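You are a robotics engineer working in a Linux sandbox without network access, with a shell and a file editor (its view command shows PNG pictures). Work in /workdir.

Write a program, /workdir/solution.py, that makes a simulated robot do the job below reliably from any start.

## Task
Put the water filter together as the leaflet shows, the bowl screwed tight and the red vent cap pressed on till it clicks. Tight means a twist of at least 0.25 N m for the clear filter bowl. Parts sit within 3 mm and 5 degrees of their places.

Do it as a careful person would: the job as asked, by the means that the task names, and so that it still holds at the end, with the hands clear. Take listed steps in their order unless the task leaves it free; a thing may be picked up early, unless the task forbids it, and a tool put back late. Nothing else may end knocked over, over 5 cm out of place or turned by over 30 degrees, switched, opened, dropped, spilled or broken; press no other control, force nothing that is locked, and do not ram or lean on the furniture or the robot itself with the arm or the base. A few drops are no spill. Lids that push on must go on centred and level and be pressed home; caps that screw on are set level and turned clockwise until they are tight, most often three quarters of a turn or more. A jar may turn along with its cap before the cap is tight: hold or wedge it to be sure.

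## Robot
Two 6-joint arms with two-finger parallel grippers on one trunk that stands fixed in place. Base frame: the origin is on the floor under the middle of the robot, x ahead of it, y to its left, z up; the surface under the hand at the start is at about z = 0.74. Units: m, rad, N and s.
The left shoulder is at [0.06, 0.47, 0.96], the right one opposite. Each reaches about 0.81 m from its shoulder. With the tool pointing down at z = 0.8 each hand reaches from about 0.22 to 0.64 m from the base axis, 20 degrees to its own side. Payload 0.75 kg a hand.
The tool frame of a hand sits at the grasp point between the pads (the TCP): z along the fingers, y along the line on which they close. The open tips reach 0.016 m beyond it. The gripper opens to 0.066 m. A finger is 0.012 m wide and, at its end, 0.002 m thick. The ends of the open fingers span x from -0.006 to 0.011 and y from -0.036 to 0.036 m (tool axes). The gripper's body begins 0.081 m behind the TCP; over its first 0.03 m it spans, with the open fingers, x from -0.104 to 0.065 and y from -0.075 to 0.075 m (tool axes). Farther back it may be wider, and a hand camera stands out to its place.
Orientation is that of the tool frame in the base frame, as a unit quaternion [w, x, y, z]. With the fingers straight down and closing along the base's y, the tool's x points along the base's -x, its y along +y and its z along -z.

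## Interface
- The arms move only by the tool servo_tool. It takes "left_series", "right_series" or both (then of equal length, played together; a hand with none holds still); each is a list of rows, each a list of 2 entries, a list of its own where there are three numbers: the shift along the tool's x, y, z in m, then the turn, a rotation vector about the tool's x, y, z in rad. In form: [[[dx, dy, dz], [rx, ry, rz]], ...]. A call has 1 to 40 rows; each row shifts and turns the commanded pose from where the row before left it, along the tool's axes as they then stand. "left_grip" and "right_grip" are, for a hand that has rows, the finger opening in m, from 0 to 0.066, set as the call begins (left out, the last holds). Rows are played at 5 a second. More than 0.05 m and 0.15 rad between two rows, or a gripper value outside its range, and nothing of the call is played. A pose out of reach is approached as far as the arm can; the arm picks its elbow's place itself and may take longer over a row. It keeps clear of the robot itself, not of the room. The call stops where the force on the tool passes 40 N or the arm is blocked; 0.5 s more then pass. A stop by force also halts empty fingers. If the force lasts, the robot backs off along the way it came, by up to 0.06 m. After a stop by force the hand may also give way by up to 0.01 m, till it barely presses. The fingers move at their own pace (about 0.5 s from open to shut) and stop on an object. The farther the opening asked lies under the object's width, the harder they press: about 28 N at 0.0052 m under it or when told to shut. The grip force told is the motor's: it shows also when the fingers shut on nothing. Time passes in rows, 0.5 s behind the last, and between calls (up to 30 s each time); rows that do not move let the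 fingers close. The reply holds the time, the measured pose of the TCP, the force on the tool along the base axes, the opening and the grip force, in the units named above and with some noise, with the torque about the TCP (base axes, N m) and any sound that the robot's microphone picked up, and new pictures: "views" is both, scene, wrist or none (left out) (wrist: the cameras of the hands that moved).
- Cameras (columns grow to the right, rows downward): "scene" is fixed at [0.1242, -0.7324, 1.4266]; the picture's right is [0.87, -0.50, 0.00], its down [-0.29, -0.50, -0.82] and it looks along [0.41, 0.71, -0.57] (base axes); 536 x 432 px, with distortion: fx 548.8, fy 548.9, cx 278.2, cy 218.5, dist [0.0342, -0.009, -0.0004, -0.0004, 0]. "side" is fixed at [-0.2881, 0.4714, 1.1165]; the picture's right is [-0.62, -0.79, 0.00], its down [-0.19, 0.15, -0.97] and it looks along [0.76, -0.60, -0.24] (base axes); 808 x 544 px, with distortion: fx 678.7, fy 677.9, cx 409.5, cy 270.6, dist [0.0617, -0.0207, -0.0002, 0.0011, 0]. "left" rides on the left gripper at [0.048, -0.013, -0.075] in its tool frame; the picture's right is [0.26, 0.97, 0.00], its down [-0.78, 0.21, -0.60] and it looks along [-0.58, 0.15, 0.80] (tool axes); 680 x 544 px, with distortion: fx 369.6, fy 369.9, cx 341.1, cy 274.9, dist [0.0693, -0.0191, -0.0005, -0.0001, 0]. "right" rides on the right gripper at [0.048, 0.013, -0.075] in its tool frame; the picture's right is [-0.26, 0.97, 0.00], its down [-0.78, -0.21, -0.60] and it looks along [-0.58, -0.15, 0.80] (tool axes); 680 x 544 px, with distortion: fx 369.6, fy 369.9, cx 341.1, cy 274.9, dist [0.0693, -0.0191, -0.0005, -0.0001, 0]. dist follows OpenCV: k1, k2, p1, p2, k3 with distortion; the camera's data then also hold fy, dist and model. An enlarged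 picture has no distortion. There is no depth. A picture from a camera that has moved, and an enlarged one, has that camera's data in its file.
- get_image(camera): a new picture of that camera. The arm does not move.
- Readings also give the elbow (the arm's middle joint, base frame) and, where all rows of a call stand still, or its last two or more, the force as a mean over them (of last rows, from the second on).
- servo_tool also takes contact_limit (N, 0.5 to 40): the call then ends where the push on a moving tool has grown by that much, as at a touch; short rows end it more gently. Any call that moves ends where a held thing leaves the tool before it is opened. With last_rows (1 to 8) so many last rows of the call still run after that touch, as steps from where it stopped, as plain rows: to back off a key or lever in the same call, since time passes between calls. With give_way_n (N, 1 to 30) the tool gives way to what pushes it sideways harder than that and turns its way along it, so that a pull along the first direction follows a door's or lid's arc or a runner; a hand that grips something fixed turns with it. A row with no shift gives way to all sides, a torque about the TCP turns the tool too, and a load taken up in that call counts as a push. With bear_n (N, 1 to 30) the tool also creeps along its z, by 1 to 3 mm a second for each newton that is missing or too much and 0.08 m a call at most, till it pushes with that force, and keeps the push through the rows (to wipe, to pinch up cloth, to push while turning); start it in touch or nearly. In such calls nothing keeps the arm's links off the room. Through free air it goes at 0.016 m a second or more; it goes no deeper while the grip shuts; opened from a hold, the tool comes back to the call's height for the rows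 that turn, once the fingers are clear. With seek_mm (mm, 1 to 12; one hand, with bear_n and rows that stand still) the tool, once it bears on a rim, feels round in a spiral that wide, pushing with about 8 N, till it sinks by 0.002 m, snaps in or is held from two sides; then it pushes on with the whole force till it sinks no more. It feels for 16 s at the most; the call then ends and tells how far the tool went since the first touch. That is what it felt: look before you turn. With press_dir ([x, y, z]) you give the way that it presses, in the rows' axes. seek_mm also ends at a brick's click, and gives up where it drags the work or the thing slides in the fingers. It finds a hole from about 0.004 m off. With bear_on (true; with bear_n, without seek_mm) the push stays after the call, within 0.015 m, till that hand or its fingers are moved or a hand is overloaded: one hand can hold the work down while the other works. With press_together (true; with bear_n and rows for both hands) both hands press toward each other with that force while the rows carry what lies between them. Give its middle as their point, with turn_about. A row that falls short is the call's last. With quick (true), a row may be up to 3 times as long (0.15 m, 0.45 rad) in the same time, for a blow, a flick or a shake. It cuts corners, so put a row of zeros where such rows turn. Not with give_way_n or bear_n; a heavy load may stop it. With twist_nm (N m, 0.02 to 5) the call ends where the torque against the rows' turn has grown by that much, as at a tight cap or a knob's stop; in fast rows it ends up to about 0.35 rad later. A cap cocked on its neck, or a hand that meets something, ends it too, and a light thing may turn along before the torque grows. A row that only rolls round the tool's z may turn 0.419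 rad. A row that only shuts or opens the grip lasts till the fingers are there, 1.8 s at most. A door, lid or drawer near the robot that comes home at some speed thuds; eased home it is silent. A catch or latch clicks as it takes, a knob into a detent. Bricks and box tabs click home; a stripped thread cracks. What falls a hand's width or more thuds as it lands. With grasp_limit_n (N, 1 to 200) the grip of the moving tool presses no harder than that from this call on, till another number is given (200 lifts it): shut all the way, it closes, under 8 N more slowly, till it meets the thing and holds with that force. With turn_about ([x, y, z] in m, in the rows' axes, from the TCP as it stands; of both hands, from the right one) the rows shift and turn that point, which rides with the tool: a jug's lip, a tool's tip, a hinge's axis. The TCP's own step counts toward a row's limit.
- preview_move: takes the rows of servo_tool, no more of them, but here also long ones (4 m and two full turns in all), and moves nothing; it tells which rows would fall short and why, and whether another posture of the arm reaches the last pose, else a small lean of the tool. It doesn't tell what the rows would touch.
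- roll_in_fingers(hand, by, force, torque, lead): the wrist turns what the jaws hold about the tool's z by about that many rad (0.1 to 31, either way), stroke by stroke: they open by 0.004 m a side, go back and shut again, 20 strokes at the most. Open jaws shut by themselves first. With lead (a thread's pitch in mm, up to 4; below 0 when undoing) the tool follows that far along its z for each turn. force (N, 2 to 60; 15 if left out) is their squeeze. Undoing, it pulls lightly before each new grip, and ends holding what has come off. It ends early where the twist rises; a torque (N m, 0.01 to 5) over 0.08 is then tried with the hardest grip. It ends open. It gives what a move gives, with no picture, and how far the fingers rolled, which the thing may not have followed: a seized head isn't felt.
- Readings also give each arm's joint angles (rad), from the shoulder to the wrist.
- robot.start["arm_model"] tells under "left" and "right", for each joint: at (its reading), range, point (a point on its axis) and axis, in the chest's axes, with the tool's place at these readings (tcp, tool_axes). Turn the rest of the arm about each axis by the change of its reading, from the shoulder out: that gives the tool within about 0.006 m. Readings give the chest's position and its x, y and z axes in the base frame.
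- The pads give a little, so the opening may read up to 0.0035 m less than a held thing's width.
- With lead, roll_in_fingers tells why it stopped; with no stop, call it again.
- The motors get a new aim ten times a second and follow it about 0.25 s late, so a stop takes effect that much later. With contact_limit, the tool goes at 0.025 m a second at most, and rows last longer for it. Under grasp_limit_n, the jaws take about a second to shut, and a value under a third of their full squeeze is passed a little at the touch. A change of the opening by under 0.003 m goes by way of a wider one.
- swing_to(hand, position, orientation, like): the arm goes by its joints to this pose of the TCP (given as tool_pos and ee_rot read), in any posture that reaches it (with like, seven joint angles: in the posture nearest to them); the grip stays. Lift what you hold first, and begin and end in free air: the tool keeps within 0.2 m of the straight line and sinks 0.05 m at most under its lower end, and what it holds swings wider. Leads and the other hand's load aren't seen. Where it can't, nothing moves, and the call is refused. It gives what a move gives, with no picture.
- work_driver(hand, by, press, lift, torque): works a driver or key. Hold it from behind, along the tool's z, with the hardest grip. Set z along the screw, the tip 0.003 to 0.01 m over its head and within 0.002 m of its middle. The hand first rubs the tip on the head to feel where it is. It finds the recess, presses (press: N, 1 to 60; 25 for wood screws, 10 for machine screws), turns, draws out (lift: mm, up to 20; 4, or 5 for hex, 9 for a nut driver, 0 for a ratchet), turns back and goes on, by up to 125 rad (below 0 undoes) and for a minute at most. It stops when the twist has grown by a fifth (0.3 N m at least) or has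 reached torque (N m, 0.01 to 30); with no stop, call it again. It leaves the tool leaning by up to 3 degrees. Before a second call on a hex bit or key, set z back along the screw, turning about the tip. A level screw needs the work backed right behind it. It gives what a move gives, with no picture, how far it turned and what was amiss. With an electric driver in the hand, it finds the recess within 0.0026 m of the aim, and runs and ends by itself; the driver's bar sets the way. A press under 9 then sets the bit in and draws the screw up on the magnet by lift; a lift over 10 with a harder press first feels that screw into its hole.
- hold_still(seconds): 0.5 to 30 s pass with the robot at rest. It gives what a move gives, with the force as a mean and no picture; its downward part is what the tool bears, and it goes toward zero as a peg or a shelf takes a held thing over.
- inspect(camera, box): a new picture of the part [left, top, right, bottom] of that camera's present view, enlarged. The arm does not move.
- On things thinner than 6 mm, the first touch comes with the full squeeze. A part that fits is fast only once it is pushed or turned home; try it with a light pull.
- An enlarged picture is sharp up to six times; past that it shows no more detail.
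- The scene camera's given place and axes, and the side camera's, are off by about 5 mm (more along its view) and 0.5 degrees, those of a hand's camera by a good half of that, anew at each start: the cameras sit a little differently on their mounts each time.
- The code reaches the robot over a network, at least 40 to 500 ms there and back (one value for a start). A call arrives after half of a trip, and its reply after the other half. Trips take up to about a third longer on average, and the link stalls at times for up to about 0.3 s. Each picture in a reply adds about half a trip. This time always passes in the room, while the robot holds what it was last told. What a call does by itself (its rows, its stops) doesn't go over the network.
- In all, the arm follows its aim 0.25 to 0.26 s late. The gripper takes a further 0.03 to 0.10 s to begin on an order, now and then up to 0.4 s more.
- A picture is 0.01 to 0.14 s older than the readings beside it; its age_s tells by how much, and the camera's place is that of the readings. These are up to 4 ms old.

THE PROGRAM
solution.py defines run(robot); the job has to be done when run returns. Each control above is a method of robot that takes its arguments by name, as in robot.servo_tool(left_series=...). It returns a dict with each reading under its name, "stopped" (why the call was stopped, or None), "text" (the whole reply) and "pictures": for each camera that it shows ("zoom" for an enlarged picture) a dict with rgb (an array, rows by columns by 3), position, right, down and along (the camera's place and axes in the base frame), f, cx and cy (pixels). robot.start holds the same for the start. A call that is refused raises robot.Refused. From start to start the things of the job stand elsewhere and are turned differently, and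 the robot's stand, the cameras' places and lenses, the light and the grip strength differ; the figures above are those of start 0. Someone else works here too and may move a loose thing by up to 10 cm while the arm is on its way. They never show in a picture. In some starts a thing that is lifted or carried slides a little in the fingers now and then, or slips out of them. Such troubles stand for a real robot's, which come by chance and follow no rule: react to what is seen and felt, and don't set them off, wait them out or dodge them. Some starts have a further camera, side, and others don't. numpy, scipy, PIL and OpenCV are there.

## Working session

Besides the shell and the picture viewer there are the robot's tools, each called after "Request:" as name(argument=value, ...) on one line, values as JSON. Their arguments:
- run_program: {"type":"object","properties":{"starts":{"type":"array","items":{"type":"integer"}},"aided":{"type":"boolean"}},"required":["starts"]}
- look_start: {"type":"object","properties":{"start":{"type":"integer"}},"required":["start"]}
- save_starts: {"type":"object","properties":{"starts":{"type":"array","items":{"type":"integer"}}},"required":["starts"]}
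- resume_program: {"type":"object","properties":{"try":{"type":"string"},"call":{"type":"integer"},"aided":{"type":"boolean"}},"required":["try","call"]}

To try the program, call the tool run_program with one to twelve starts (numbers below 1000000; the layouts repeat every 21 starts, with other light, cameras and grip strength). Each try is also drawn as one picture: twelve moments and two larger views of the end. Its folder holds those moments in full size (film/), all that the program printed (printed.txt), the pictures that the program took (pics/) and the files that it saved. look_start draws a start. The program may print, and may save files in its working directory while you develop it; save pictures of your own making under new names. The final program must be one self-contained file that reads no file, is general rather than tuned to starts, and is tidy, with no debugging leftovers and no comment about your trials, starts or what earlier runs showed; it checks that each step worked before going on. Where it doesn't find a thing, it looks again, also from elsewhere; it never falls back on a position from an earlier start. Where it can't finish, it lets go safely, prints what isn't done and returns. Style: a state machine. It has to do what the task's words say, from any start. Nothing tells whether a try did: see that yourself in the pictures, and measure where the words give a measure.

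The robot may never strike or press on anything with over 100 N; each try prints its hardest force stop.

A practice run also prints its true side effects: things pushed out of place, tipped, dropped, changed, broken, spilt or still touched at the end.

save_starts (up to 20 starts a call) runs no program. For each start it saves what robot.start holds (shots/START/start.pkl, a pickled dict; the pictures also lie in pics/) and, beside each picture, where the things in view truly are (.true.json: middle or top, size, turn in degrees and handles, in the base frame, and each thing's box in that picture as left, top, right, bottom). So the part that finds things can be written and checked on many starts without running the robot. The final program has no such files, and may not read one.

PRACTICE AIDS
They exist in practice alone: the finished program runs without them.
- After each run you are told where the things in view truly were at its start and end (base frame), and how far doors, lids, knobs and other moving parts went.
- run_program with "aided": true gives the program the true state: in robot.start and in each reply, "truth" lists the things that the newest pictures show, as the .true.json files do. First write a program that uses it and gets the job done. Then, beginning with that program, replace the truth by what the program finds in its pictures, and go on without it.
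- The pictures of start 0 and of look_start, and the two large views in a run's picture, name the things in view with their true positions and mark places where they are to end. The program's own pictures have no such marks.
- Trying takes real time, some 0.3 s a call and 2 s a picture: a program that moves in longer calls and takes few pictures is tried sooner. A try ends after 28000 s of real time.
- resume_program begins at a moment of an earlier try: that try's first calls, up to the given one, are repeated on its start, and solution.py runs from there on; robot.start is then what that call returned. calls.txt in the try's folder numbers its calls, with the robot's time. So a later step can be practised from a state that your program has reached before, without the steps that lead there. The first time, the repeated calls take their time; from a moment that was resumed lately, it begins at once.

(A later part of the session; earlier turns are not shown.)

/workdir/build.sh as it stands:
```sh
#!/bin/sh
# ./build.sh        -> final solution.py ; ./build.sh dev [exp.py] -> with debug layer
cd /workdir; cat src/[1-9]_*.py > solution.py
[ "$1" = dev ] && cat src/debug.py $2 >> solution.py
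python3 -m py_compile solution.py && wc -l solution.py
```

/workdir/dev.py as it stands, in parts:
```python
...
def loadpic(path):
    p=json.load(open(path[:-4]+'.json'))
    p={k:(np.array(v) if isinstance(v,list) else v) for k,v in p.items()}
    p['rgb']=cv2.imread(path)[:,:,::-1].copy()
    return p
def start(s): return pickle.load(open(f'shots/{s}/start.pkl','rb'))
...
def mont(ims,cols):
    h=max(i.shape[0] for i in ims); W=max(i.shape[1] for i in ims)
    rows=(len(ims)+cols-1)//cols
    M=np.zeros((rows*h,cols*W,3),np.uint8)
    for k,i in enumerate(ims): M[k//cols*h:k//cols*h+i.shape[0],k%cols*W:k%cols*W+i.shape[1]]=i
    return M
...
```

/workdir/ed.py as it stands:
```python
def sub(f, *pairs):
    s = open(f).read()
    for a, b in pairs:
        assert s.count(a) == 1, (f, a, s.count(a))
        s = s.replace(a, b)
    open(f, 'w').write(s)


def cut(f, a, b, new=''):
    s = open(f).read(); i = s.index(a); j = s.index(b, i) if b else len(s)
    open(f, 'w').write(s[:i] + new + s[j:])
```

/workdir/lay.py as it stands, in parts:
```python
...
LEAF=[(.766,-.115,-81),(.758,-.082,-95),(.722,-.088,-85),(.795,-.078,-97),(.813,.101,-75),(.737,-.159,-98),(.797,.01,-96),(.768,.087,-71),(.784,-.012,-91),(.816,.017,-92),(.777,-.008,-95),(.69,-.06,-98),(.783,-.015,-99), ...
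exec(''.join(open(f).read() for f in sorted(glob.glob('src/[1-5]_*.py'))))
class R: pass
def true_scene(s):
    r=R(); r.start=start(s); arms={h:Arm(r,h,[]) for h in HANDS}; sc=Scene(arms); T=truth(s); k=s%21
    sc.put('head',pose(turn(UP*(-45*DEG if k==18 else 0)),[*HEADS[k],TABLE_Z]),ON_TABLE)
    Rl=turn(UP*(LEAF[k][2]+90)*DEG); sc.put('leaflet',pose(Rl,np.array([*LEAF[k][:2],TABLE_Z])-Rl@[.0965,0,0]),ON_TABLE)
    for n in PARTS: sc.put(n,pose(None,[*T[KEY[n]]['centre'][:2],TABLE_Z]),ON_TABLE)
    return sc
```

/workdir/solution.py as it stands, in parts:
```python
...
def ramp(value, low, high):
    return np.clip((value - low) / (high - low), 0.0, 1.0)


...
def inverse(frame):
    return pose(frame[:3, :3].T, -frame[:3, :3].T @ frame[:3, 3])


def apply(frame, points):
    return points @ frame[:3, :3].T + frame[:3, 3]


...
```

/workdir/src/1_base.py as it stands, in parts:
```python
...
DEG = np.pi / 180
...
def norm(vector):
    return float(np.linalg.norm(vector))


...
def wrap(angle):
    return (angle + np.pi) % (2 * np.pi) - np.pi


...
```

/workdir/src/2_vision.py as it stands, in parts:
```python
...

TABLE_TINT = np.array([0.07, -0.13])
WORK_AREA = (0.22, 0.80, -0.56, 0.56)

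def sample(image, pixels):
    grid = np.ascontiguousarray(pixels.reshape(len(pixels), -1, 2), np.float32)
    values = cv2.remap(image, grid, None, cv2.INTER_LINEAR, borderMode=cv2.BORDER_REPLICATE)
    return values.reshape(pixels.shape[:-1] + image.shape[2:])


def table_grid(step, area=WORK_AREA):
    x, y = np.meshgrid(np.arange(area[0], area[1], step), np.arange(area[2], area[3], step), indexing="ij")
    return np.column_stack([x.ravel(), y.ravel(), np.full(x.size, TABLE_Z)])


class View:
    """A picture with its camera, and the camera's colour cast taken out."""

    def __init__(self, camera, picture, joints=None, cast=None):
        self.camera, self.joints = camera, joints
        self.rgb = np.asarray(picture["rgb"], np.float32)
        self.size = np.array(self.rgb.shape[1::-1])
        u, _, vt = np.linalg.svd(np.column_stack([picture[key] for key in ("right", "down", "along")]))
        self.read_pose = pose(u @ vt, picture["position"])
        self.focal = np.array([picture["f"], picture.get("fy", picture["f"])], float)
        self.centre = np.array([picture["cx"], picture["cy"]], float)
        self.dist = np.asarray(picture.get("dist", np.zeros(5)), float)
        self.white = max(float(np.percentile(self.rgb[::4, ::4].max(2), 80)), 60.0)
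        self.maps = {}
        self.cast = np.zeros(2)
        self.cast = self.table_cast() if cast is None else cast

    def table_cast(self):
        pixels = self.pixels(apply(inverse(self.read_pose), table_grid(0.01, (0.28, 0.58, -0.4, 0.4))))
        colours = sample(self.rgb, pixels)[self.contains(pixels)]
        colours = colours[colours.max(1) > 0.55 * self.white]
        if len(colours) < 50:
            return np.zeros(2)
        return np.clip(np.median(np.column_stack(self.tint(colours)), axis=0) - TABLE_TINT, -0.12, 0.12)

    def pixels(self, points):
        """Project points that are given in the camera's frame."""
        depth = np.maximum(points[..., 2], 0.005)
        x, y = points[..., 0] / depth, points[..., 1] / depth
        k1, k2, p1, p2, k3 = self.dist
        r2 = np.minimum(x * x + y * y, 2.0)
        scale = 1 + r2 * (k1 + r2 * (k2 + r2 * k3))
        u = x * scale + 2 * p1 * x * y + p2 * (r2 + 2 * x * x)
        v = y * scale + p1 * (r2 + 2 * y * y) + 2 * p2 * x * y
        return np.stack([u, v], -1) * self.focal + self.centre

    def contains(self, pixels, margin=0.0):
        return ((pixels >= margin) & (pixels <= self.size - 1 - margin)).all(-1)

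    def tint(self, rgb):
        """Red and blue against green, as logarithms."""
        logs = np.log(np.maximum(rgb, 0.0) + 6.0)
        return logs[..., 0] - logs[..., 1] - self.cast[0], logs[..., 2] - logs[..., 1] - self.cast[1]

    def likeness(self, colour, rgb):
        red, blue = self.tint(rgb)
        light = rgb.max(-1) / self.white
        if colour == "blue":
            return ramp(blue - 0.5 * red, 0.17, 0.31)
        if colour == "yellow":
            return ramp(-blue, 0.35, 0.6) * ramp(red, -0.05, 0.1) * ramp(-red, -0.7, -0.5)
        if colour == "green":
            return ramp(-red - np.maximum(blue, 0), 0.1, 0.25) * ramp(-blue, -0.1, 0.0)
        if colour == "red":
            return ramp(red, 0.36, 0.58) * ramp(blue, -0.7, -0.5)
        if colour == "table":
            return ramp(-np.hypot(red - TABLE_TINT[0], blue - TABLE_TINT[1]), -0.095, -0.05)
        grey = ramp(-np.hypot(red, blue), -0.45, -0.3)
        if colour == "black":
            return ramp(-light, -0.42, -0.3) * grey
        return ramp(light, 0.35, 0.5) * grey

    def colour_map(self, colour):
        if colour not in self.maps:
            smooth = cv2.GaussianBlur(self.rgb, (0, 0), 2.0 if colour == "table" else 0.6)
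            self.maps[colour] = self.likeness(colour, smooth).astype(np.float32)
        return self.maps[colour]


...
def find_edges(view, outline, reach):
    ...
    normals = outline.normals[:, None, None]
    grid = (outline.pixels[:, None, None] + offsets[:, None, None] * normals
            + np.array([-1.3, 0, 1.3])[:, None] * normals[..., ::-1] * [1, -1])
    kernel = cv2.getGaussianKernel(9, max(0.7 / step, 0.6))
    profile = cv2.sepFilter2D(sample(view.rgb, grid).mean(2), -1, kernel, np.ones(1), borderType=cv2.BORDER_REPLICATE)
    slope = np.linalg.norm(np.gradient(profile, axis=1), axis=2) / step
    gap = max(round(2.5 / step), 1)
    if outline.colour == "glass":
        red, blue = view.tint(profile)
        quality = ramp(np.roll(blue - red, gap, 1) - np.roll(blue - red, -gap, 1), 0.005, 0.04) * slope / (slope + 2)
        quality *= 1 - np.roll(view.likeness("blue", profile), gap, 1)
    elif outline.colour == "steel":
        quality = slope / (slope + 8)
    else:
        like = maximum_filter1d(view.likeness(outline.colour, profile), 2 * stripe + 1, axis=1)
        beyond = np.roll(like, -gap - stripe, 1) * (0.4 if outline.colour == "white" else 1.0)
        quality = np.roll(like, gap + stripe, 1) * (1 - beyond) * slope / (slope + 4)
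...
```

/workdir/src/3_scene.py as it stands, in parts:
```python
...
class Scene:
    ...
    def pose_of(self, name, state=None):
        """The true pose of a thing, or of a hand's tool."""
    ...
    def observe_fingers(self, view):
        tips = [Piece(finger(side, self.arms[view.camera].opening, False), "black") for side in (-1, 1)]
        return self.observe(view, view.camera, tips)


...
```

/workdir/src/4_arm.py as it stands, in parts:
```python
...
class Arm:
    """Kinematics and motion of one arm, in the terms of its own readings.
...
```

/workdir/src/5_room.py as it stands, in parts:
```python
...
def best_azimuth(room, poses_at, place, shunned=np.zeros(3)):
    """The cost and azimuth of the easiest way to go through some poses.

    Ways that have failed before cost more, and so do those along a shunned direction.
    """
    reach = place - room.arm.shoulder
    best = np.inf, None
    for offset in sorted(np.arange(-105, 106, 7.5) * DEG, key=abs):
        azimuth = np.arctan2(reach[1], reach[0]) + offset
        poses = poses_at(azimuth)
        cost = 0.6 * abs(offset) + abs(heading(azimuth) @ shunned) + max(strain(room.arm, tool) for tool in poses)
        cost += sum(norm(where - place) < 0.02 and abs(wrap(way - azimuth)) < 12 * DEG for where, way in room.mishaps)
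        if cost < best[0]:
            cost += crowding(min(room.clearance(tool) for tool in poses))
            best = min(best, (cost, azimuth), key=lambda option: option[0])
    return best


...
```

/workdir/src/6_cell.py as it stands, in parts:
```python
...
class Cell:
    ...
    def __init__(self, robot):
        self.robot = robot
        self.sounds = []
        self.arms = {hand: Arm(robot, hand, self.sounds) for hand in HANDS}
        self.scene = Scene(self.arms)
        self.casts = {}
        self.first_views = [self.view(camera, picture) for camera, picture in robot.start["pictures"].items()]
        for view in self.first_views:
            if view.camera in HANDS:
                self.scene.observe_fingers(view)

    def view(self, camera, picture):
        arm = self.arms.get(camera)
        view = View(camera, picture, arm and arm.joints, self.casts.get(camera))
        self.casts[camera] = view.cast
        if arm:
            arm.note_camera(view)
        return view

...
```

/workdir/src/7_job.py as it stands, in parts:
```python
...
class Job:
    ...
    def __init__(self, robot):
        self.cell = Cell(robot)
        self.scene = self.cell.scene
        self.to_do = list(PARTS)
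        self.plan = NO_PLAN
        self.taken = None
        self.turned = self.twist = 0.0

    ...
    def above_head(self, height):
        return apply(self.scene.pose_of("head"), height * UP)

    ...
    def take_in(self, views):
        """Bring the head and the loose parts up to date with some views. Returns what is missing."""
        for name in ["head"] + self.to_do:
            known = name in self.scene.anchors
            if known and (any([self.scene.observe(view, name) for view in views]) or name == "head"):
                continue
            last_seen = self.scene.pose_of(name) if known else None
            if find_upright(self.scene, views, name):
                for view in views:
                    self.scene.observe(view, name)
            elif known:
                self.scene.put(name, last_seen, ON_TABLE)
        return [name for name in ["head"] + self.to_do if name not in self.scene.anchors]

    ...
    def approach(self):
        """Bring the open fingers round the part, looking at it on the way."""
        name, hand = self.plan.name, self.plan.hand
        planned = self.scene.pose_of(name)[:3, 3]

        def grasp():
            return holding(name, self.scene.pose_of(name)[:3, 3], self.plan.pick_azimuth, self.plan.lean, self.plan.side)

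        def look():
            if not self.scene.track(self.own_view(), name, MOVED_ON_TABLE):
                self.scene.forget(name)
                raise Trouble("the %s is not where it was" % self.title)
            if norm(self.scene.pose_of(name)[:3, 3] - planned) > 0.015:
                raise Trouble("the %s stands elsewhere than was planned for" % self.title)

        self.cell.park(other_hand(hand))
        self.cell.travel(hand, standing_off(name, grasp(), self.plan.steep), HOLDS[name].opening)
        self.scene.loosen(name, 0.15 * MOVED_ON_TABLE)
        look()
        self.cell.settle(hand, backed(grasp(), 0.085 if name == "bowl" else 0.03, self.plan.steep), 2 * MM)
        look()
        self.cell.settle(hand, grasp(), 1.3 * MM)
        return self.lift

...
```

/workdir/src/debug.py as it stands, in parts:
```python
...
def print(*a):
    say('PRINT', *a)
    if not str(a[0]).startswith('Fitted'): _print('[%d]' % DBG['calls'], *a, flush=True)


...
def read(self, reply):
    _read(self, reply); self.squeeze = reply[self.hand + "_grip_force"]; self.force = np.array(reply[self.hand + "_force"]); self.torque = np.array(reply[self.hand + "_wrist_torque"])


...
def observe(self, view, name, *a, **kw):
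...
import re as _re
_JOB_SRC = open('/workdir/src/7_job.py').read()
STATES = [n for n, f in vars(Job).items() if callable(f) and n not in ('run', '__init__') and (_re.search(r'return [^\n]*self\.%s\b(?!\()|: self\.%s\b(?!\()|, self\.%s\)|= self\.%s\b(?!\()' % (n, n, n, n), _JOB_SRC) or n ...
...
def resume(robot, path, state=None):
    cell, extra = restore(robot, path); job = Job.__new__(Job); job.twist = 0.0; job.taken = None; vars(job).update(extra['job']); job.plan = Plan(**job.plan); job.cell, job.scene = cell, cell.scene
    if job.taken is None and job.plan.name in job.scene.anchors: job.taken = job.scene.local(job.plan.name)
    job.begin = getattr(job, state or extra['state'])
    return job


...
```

```bash
cd /workdir && cat t9.py; cp solution.py tmp/before_wb.py; cat > tmp/p.py <<'E'
from ed import *
sub('src/2_vision.py',
('''TABLE_TINT = np.array([0.07, -0.13])
''','''TABLE_TINT = np.array([0.07, 0.0, -0.13])
'''),
('''class View:
    """A picture with its camera, and the camera's colour cast taken out."""
''','''def tint(rgb):
    """Red and blue against green, as logarithms."""
    logs = np.log(np.maximum(rgb, 0.0) + 6.0)
    return logs[..., 0] - logs[..., 1], logs[..., 2] - logs[..., 1]


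def balanced(raw, cast):
    """A picture with a colour cast taken out. A burnt-out channel counts as at least as strong as in the table's colour."""
    rgb = raw * np.exp(-cast)
    return (rgb + ramp(raw, 238, 250) * np.maximum(raw[..., 1:2] * np.exp(TABLE_TINT) - rgb, 0.0)).astype(np.float32)


class View:
    """A picture with its camera. The camera's colour cast is told from the table, once enough of that is in sight."""
'''),
('''        self.rgb = np.asarray(picture["rgb"], np.float32)
        self.size = np.array(self.rgb.shape[1::-1])
''','''        raw = np.asarray(picture["rgb"], np.float32)
        self.size = np.array(raw.shape[1::-1])
'''),
('''        self.white = max(float(np.percentile(self.rgb[::4, ::4].max(2), 80)), 60.0)
        self.maps = {}
        self.cast = np.zeros(2)
        self.cast = self.table_cast() if cast is None else cast
''','''        self.cast = self.table_cast(raw) if cast is None else cast
        self.rgb = raw if self.cast is None else balanced(raw, self.cast)
        self.white = max(float(np.percentile(self.rgb[::4, ::4].max(2), 80)), 60.0)
        self.maps = {}
'''),
('''        red, blue = self.tint(rgb)
''','''        red, blue = tint(rgb)
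'''),
('blue - TABLE_TINT[1])','blue - TABLE_TINT[2])'),
('view.tint(profile)','tint(profile)'))
cut('src/2_vision.py','    def table_cast(self):','    def pixels(self, points):','''    def table_cast(self, raw):
        pixels = self.pixels(apply(inverse(self.read_pose), table_grid(0.007, (0.24, 0.58, -0.5, 0.5))))
        colours = sample(raw, pixels)[self.contains(pixels)]
        colours = colours[colours[:, 1] > max(0.45 * np.percentile(raw[::4, ::4, 1], 80), 30)]
        if len(colours) < 400:
            return None
        unburnt = colours[colours.max(1) < 245]
        colours = unburnt if len(unburnt) > 0.08 * len(colours) else colours
        return np.median(np.log((colours + 1) / (colours[:, 1:2] + 1)), axis=0) - TABLE_TINT

''')
cut('src/2_vision.py','    def tint(self, rgb):','    def likeness(self','')
E
python3 tmp/p.py; sed -n 1,85p src/2_vision.py; cat ed.py
```

```text
from dev import *
import sys,time
exec(''.join(open(f).read() for f in sorted(glob.glob('src/[1-4]_*.py'))))
class R: pass
KEY=dict(ring='black',yellow='yellow',green='green',bowl='clear',cap='red')
for s in map(int,sys.argv[1:]):
    t0=time.time(); r=R(); r.start=start(s); arms={h:Arm(r,h) for h in HANDS}; sc=Scene(arms); T=truth(s)
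    V={c:View(c,p) for c,p in r.start['pictures'].items()}; ok=''
    for h in HANDS: arms[h].note_camera(V[h]); ok+=str(int(sc.observe_fingers(V[h])))
    vs=[V[c] for c in ('scene','left','right')]
    find_leaflet(sc,vs); L=sc.pose_of('leaflet'); out='leaf %.3f %.3f %.0f'%(*apply(L,np.array([.0965,0,0]))[:2],np.arctan2(L[1,0],L[0,0])/DEG-90)
    for n in ('head',)+PARTS:
        if find_upright(sc,vs,n): out+=' '+n+''.join(str(int(sc.observe(v,n))) for v in vs)
        else: out+=' '+n+'---'
    if 'head' in sc.anchors: H=sc.pose_of('head'); out+=' H %.3f %.3f %.0f'%(H[0,3],H[1,3],np.arctan2(H[1,0],H[0,0])/DEG)
    print(s,ok,out,'err',' '.join('%.0f'%(1e3*norm(sc.pose_of(n)[:2,3]-T[KEY[n]]['centre'][:2])) if n in sc.anchors else '-' for n in PARTS),'%.1fs'%(time.time()-t0),flush=True)


# ---------------------------------------------------------------- pictures

TABLE_TINT = np.array([0.07, 0.0, -0.13])
WORK_AREA = (0.22, 0.80, -0.56, 0.56)


def sample(image, pixels):
    grid = np.ascontiguousarray(pixels.reshape(len(pixels), -1, 2), np.float32)
    values = cv2.remap(image, grid, None, cv2.INTER_LINEAR, borderMode=cv2.BORDER_REPLICATE)
    return values.reshape(pixels.shape[:-1] + image.shape[2:])


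def table_grid(step, area=WORK_AREA):
    x, y = np.meshgrid(np.arange(area[0], area[1], step), np.arange(area[2], area[3], step), indexing="ij")
    return np.column_stack([x.ravel(), y.ravel(), np.full(x.size, TABLE_Z)])


def tint(rgb):
    """Red and blue against green, as logarithms."""
    logs = np.log(np.maximum(rgb, 0.0) + 6.0)
    return logs[..., 0] - logs[..., 1], logs[..., 2] - logs[..., 1]


def balanced(raw, cast):
    """A picture with a colour cast taken out. A burnt-out channel counts as at least as strong as in the table's colour."""
    rgb = raw * np.exp(-cast)
    return (rgb + ramp(raw, 238, 250) * np.maximum(raw[..., 1:2] * np.exp(TABLE_TINT) - rgb, 0.0)).astype(np.float32)


class View:
    """A picture with its camera. The camera's colour cast is told from the table, once enough of that is in sight."""

    def __init__(self, camera, picture, joints=None, cast=None):
        self.camera, self.joints = camera, joints
        raw = np.asarray(picture["rgb"], np.float32)
        self.size = np.array(raw.shape[1::-1])
        u, _, vt = np.linalg.svd(np.column_stack([picture[key] for key in ("right", "down", "along")]))
        self.read_pose = pose(u @ vt, picture["position"])
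        self.focal = np.array([picture["f"], picture.get("fy", picture["f"])], float)
        self.centre = np.array([picture["cx"], picture["cy"]], float)
        self.dist = np.asarray(picture.get("dist", np.zeros(5)), float)
        self.cast = self.table_cast(raw) if cast is None else cast
        self.rgb = raw if self.cast is None else balanced(raw, self.cast)
        self.white = max(float(np.percentile(self.rgb[::4, ::4].max(2), 80)), 60.0)
        self.maps = {}

    def table_cast(self, raw):
        pixels = self.pixels(apply(inverse(self.read_pose), table_grid(0.007, (0.24, 0.58, -0.5, 0.5))))
        colours = sample(raw, pixels)[self.contains(pixels)]
        colours = colours[colours[:, 1] > max(0.45 * np.percentile(raw[::4, ::4, 1], 80), 30)]
        if len(colours) < 400:
            return None
        unburnt = colours[colours.max(1) < 245]
        colours = unburnt if len(unburnt) > 0.08 * len(colours) else colours
        return np.median(np.log((colours + 1) / (colours[:, 1:2] + 1)), axis=0) - TABLE_TINT

    def pixels(self, points):
        """Project points that are given in the camera's frame."""
        depth = np.maximum(points[..., 2], 0.005)
        x, y = points[..., 0] / depth, points[..., 1] / depth
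        k1, k2, p1, p2, k3 = self.dist
        r2 = np.minimum(x * x + y * y, 2.0)
        scale = 1 + r2 * (k1 + r2 * (k2 + r2 * k3))
        u = x * scale + 2 * p1 * x * y + p2 * (r2 + 2 * x * x)
        v = y * scale + p1 * (r2 + 2 * y * y) + 2 * p2 * x * y
        return np.stack([u, v], -1) * self.focal + self.centre

    def contains(self, pixels, margin=0.0):
        return ((pixels >= margin) & (pixels <= self.size - 1 - margin)).all(-1)

    def likeness(self, colour, rgb):
        red, blue = tint(rgb)
        light = rgb.max(-1) / self.white
        if colour == "blue":
            return ramp(blue - 0.5 * red, 0.17, 0.31)
        if colour == "yellow":
            return ramp(-blue, 0.35, 0.6) * ramp(red, -0.05, 0.1) * ramp(-red, -0.7, -0.5)
        if colour == "green":
            return ramp(-red - np.maximum(blue, 0), 0.1, 0.25) * ramp(-blue, -0.1, 0.0)
        if colour == "red":
            return ramp(red, 0.36, 0.58) * ramp(blue, -0.7, -0.5)
        if colour == "table":
            return ramp(-np.hypot(red - TABLE_TINT[0], blue - TABLE_TINT[2]), -0.095, -0.05)
def sub(f, *pairs):
    s = open(f).read()
    for a, b in pairs:
        assert s.count(a) == 1, (f, a, s.count(a))
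        s = s.replace(a, b)
    open(f, 'w').write(s)


def cut(f, a, b, new=''):
    s = open(f).read(); i = s.index(a); j = s.index(b, i) if b else len(s)
    open(f, 'w').write(s[:i] + new + s[j:])
```

```bash
cd /workdir && cat > t17.py <<'E'
from dev import *
import os
old={}; exec(open('tmp/before_wb.py').read(),old)
exec(''.join(open(f).read() for f in sorted(glob.glob('src/[1-2]_*.py'))))
for s in sorted(int(d) for d in os.listdir('shots') if d.isdigit()):
    for c,p in start(s)['pictures'].items():
        a=old['View'](c,p).cast; v=View(c,p); b=v.cast
        if b is None or np.abs(a-b[[0,2]]).max()>.025: print(s,c,a.round(2),b if b is None else b.round(2))
p=loadpic('runs/040_start1003/pics/062_right.png'); v=View('right',p,None,View('right',start(1003)['pictures']['right']).cast)
ims=[(v.rgb*.9).clip(0,255).astype(np.uint8)[::-1,::-1,::-1]]+[cv2.cvtColor((255*v.colour_map(c)).astype(np.uint8),8)[::-1,::-1] for c in ('yellow','blue','green','white','black')]
cv2.imwrite('tmp/a.png',cv2.resize(mont(ims,3),None,fx=.7,fy=.7,interpolation=cv2.INTER_AREA))
E
OMP_NUM_THREADS=1 python3 t17.py
```

```text
18 left [-0.07  0.1 ] [-0.09  0.    0.24]
39 left [-0.07  0.12] [-0.05  0.    0.2 ]
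39 side [0.   0.03] [-0.01  0.    0.07]
1003 right [ 0.12 -0.12] [ 0.39  0.   -0.42]
1014 right [0. 0.] None
20052 left [-0.02  0.07] [-0.04  0.    0.2 ]
20053 left [0. 0.] None
20059 side [-0.12  0.12] [-0.2   0.    0.13]
300066 left [-0.07  0.03] [-0.07  0.    0.16]
```

View /workdir/tmp/a.png

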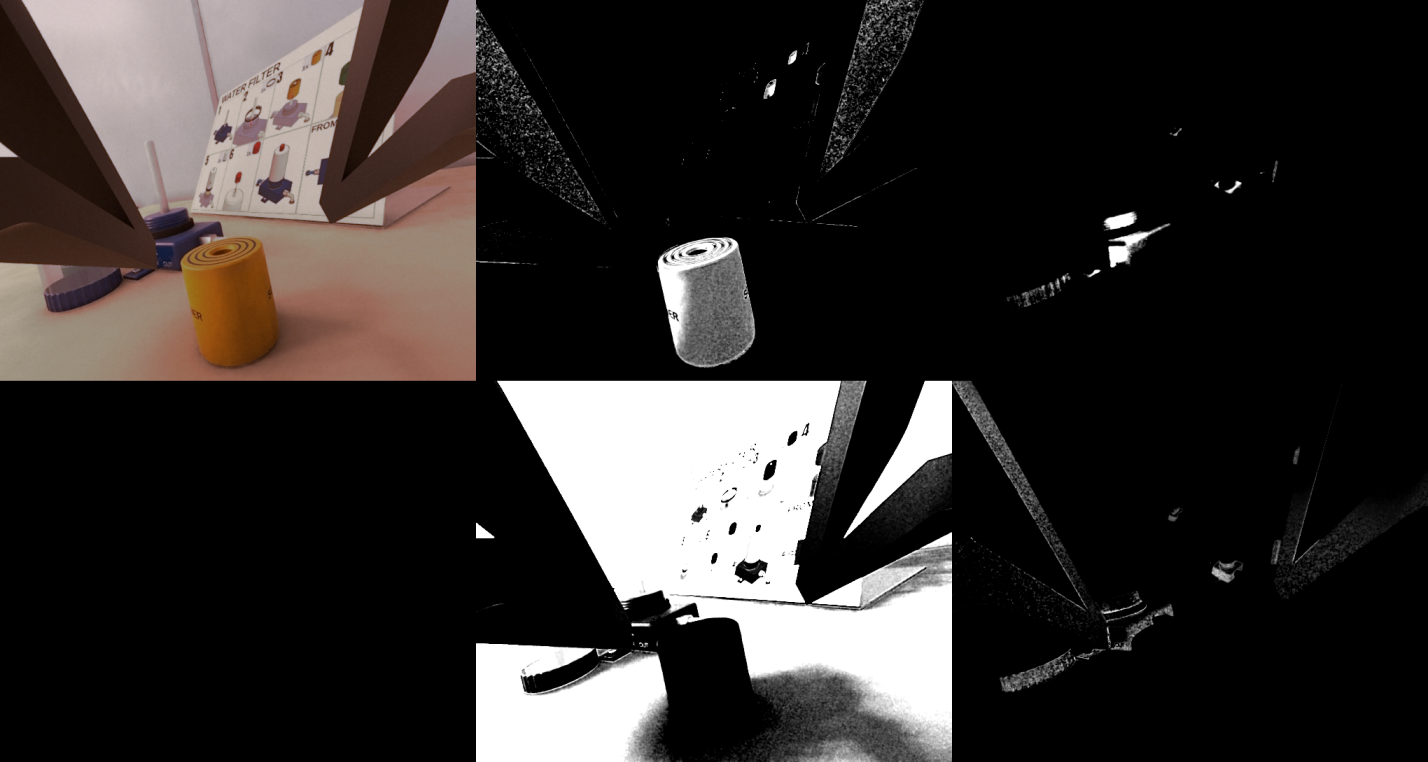

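```bash
cd /workdir && cat > tmp/p.py <<'E'
from ed import *
cut('src/2_vision.py','    def table_cast(self, raw):','    def pixels(self, points):','''    def table_cast(self, raw):
        """Where a channel burns out on much of the table, its true strength shows in the rest."""
        pixels = self.pixels(apply(inverse(self.read_pose), table_grid(0.007, (0.28, 0.58, -0.4, 0.4))))
        colours = sample(raw, pixels)[self.contains(pixels)]
        if len(colours) < 400:
            return None
        colours = colours[colours[:, 1] >= 0.55 * np.percentile(colours[:, 1], 85)]
        ratios = np.log((colours + 1) / (colours[:, 1:2] + 1))
        burnt = ((colours > 245) & (colours[:, 1:2] < 215)).mean(0)
        return np.array([np.quantile(ratio, 0.5 + 0.48 * share) for ratio, share in zip(ratios.T, burnt)]) - TABLE_TINT

''')
sub('src/6_cell.py',('''                self.scene.observe_fingers(view)
''','''                self.scene.observe_fingers(view)
                self.casts[view.camera] = None  # A hand may start out with little of the table in sight.
'''))
E
python3 tmp/p.py; OMP_NUM_THREADS=1 python3 t17.py; python3 - <<'E'
from dev import *
a=cv2.imread('tmp/a.png'); b=start(20059)['pictures']['side']['rgb'][:,:,::-1]; c=start(39)['pictures']['side']['rgb'][:,:,::-1]
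b=cv2.resize(np.hstack([b,c]),(a.shape[1],480)); cv2.imwrite('tmp/a.png',np.vstack([a,b]))
E
```

```text
1003 right [ 0.12 -0.12] [ 0.65  0.   -0.42]
1014 right [0. 0.] None
20053 left [0. 0.] None
20059 side [-0.12  0.12] [-0.19  0.    0.12]
```

View /workdir/tmp/a.png

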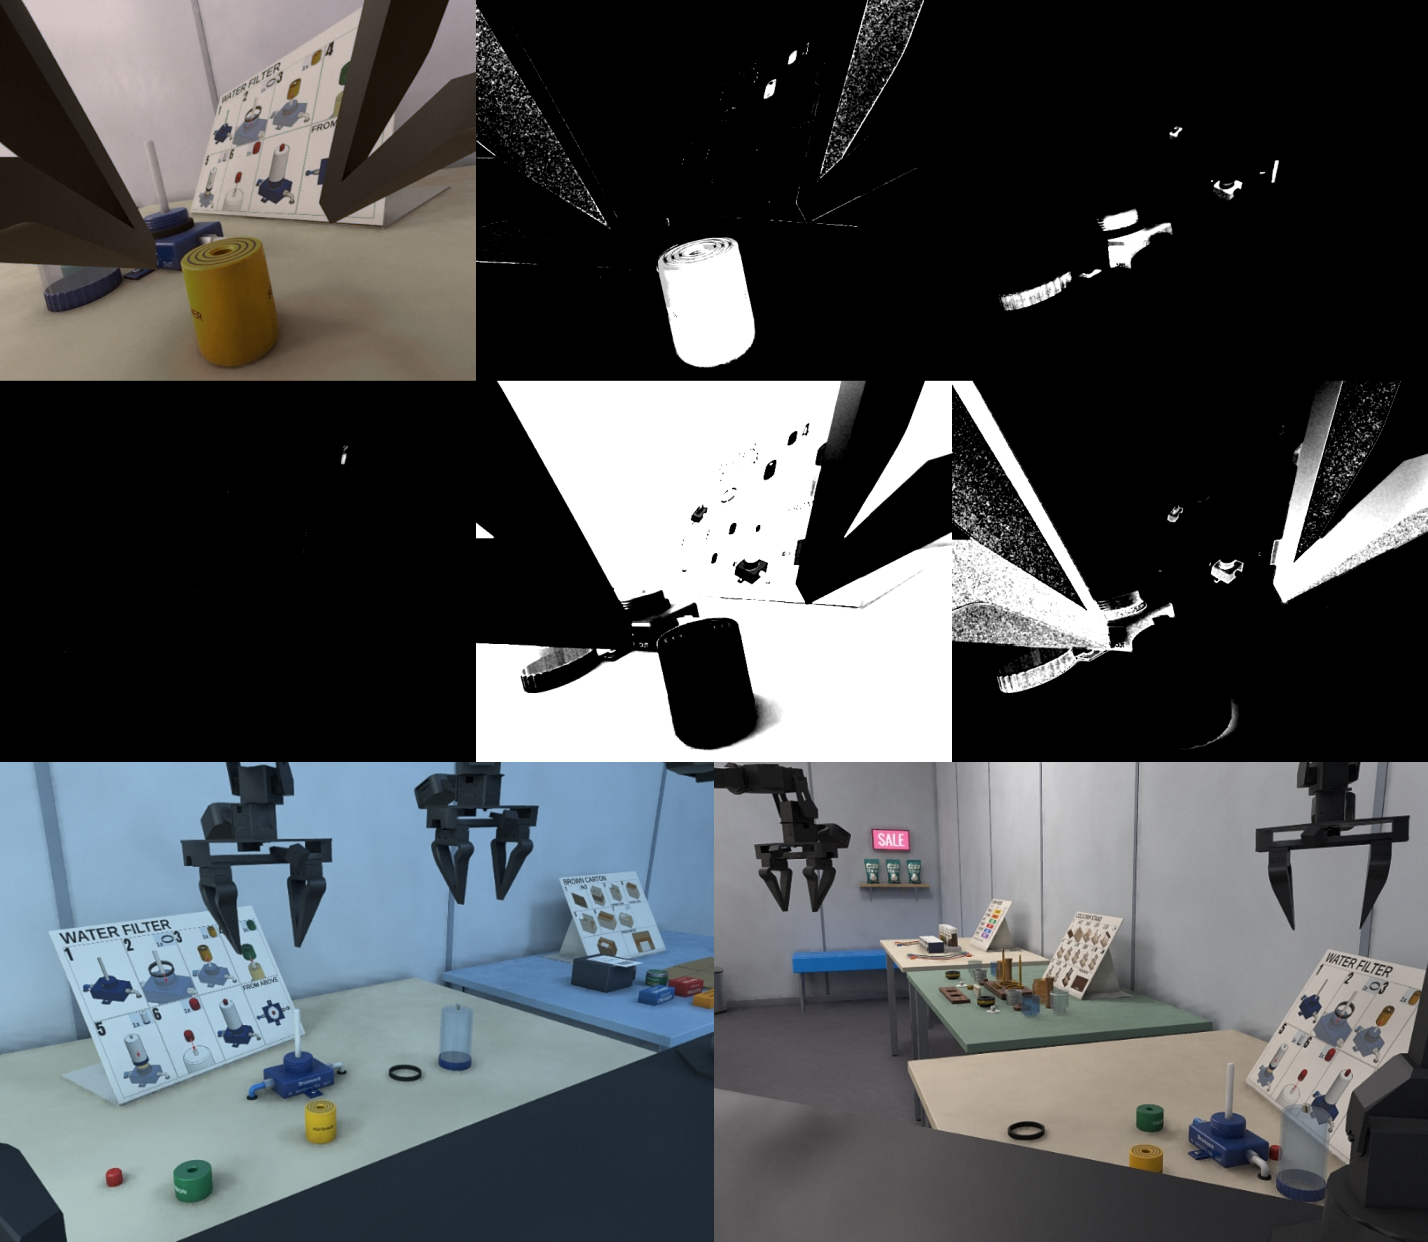

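```bash
cd /workdir && cat > tmp/p.py <<'E'
from ed import *
sub('src/7_job.py',
('''        self.taken = None
''','''        self.pickup = self.taken = None
'''),
('''        planned = self.scene.pose_of(name)[:3, 3]
''','''        self.pickup = self.scene.pose_of(name)[:3, 3]
'''),
('[:3, 3] - planned) > 0.015','[:3, 3] - self.pickup) > 0.015'),
('''        known = name in self.scene.anchors
        parent = self.scene.parent(name) if known else None
        if parent:
            self.scene.mishaps.append((hand, self.above_head(0.0), self.plan.place_azimuth))
        elif known:
            self.scene.mishaps.append((hand, self.scene.pose_of(name)[:3, 3], self.plan.pick_azimuth))
''','''        parent = self.scene.parent(name) if name in self.scene.anchors else None
        if parent and norm(self.scene.pose_of(name)[:3, 3] - self.pickup) > 0.05:
            self.scene.mishaps.append((hand, self.above_head(0.0), self.plan.place_azimuth))
        else:
            self.scene.mishaps.append((hand, self.pickup, self.plan.pick_azimuth))
'''))
sub('src/5_room.py',
('''        cost += sum(norm(where - place) < 0.02 and abs(wrap(way - azimuth)) < 12 * DEG for where, way in room.mishaps)
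''','''        cost += sum(0.3 + (abs(wrap(way - azimuth)) < 12 * DEG) for where, way in room.mishaps if norm(where - place) < 0.02)
'''))
sub('src/debug.py',("job.twist = 0.0; job.taken = None;","job.twist = 0.0; job.taken = None; job.pickup = np.zeros(3);"))
sub('t9.py',('Arm(r,h)','Arm(r,h,[])'),("ok+=str(int(sc.observe_fingers(V[h])))","ok+=str(int(sc.observe_fingers(V[h])>0))"),("str(int(sc.observe(v,n)))","str(int(sc.observe(v,n)>0))"),("src/[1-4]_","src/[1-5]_"),("V={c:View(c,p) for","V={c:View(c,p,arms[c].joints if c in arms else None) for"))
E
python3 tmp/p.py && ./build.sh dev && (OMP_NUM_THREADS=1 nohup python3 t9.py $(ls shots | sort -n | tail -80) > tmp/t9.out 2>&1 &) ; sleep 40; cat tmp/t9.out
```

```text
2263 solution.py
1000 11 leaf 0.769 0.099 -89 head110 ring010 yellow111 green110 bowl101 cap100 H 0.519 0.150 0 err 1 1 1 1 1 8.0s
1001 11 leaf 0.664 -0.130 -98 head111 ring001 yellow100 green100 bowl101 cap110 H 0.509 -0.056 -0 err 11 8 6 14 6 7.9s
1002 11 leaf 0.774 -0.028 -79 head111 ring101 yellow101 green110 bowl111 cap110 H 0.519 -0.052 -0 err 4 4 1 2 1 9.5s
1003 11 leaf 0.766 0.009 -108 head101 ring110 yellow101 green110 bowl110 cap110 H 0.520 0.053 1 err 4 0 3 1 3 8.6s
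```

Request:
run_program(starts=[1003,1004,1005,1006,1007,1009], aided=true)

```text
start 1003: the program ran to its end; ended at 551 s after 248 calls; force stops 0; side effects: none; picture: runs/045_start1003/film.png
truly, at the start (base frame, m): black seal ring middle [0.461, 0.327, 0.744], turned -18.0 degrees; yellow softener cartridge middle [0.427, -0.107, 0.764], turned 137.0 degrees; green carbon cartridge middle [0.468, 0.158, 0.756], turned 179.0 degrees; clear filter bowl middle [0.432, 0.074, 0.799], turned -21.0 degrees; red vent cap middle [0.496, 0.227, 0.748], turned -68.0 degrees
truly, at the end (base frame, m): black seal ring middle [0.52, 0.05, 0.774], turned -79.0 degrees; yellow softener cartridge middle [0.52, 0.05, 0.817], turned 171.0 degrees; green carbon cartridge middle [0.52, 0.05, 0.857], turned -174.0 degrees; clear filter bowl middle [0.52, 0.05, 0.838], turned -2.0 degrees; red vent cap middle [0.52, 0.05, 0.896], turned -58.0 degrees
[248] The filter is put together.

start 1004: the program ran to its end; ended at 642 s after 255 calls; force stops 0; side effects: none; picture: runs/045_start1004/film.png
truly, at the start (base frame, m): black seal ring middle [0.488, -0.241, 0.744], turned 62.0 degrees; yellow softener cartridge middle [0.488, -0.122, 0.764], turned -47.0 degrees; green carbon cartridge middle [0.535, 0.265, 0.756], turned -67.0 degrees; clear filter bowl middle [0.592, -0.366, 0.799], turned 95.0 degrees; red vent cap middle [0.476, 0.079, 0.748], turned 71.0 degrees
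truly, at the end (base frame, m): black seal ring middle [0.52, -0.049, 0.774], turned 101.0 degrees; yellow softener cartridge middle [0.521, -0.05, 0.817], turned -26.0 degrees; green carbon cartridge middle [0.521, -0.05, 0.857], turned -78.0 degrees; clear filter bowl middle [0.52, -0.05, 0.838], turned 125.0 degrees; red vent cap middle [0.52, -0.05, 0.896], turned 69.0 degrees
[255] The filter is put together.

start 1005: the program ran to its end; ended at 748 s after 261 calls; force stops 0; side effects: none; picture: runs/045_start1005/film.png
truly, at the start (base frame, m): black seal ring middle [0.41, 0.043, 0.744], turned 43.0 degrees; yellow softener cartridge middle [0.323, -0.183, 0.764], turned -107.0 degrees; green carbon cartridge middle [0.514, -0.129, 0.756], turned 73.0 degrees; clear filter bowl middle [0.393, -0.371, 0.799], turned -53.0 degrees; red vent cap middle [0.481, -0.33, 0.748], turned 115.0 degrees
truly, at the end (base frame, m): black seal ring middle [0.474, -0.261, 0.774], turned 22.0 degrees; yellow softener cartridge middle [0.474, -0.261, 0.817], turned -105.0 degrees; green carbon cartridge middle [0.474, -0.262, 0.857], turned 65.0 degrees; clear filter bowl middle [0.474, -0.262, 0.838], turned -7.0 degrees; red vent cap middle [0.474, -0.262, 0.896], turned 34.0 degrees
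[83] Setback: the right hand is held back.
[261] The filter is put together.

start 1006: the program ran to its end; ended at 566 s after 250 calls; force stops 0; side effects: none; picture: runs/045_start1006/film.png
truly, at the start (base frame, m): black seal ring middle [0.313, 0.008, 0.744], turned 14.0 degrees; yellow softener cartridge middle [0.355, -0.157, 0.764], turned -163.0 degrees; green carbon cartridge middle [0.596, 0.152, 0.756], turned -69.0 degrees; clear filter bowl middle [0.518, -0.168, 0.799], turned 165.0 degrees; red vent cap middle [0.618, 0.291, 0.748], turned 16.0 degrees
truly, at the end (base frame, m): black seal ring middle [0.519, 0.051, 0.774], turned -1.0 degrees; yellow softener cartridge middle [0.52, 0.05, 0.817], turned -162.0 degrees; green carbon cartridge middle [0.521, 0.05, 0.857], turned -81.0 degrees; clear filter bowl middle [0.52, 0.05, 0.838], turned -165.0 degrees; red vent cap middle [0.52, 0.05, 0.896], turned -7.0 degrees
[250] The filter is put together.

start 1007: the program ran to its end; ended at 577 s after 254 calls; force stops 0; side effects: none; picture: runs/045_start1007/film.png
truly, at the start (base frame, m): black seal ring middle [0.364, 0.28, 0.744], turned -164.0 degrees; yellow softener cartridge middle [0.51, -0.134, 0.764], turned -72.0 degrees; green carbon cartridge middle [0.351, 0.114, 0.756], turned 62.0 degrees; clear filter bowl middle [0.318, -0.17, 0.799], turned 70.0 degrees; red vent cap middle [0.545, 0.287, 0.748], turned 36.0 degrees; leaflet middle [0.687, 0.138, 0.873], turned -89.0 degrees
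truly, at the end (base frame, m): black seal ring middle [0.52, 0.05, 0.774], turned 164.0 degrees; yellow softener cartridge middle [0.521, 0.05, 0.817], turned -83.0 degrees; green carbon cartridge middle [0.521, 0.05, 0.857], turned 100.0 degrees; clear filter bowl middle [0.52, 0.05, 0.838], turned 89.0 degrees; red vent cap middle [0.52, 0.05, 0.896], turned -8.0 degrees; leaflet middle [0.687, 0.138, 0.873], turned -89.0 degrees
[254] The filter is put together.

start 1009: the program ran to its end; ended at 578 s after 256 calls; force stops 0; side effects: none; picture: runs/045_start1009/film.png
truly, at the start (base frame, m): black seal ring middle [0.425, -0.067, 0.744], turned 76.0 degrees; yellow softener cartridge middle [0.362, -0.223, 0.764], turned 169.0 degrees; green carbon cartridge middle [0.48, 0.313, 0.756], turned 60.0 degrees; clear filter bowl middle [0.584, -0.244, 0.799], turned -175.0 degrees; red vent cap middle [0.516, 0.242, 0.748], turned 163.0 degrees
truly, at the end (base frame, m): black seal ring middle [0.521, -0.05, 0.774], turned 112.0 degrees; yellow softener cartridge middle [0.521, -0.05, 0.817], turned -158.0 degrees; green carbon cartridge middle [0.521, -0.05, 0.857], turned 31.0 degrees; clear filter bowl middle [0.52, -0.05, 0.838], turned -180.0 degrees; red vent cap middle [0.52, -0.05, 0.896], turned 141.0 degrees
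[9] Setback: the black seal ring is not where it was.
[256] The filter is put together.
```

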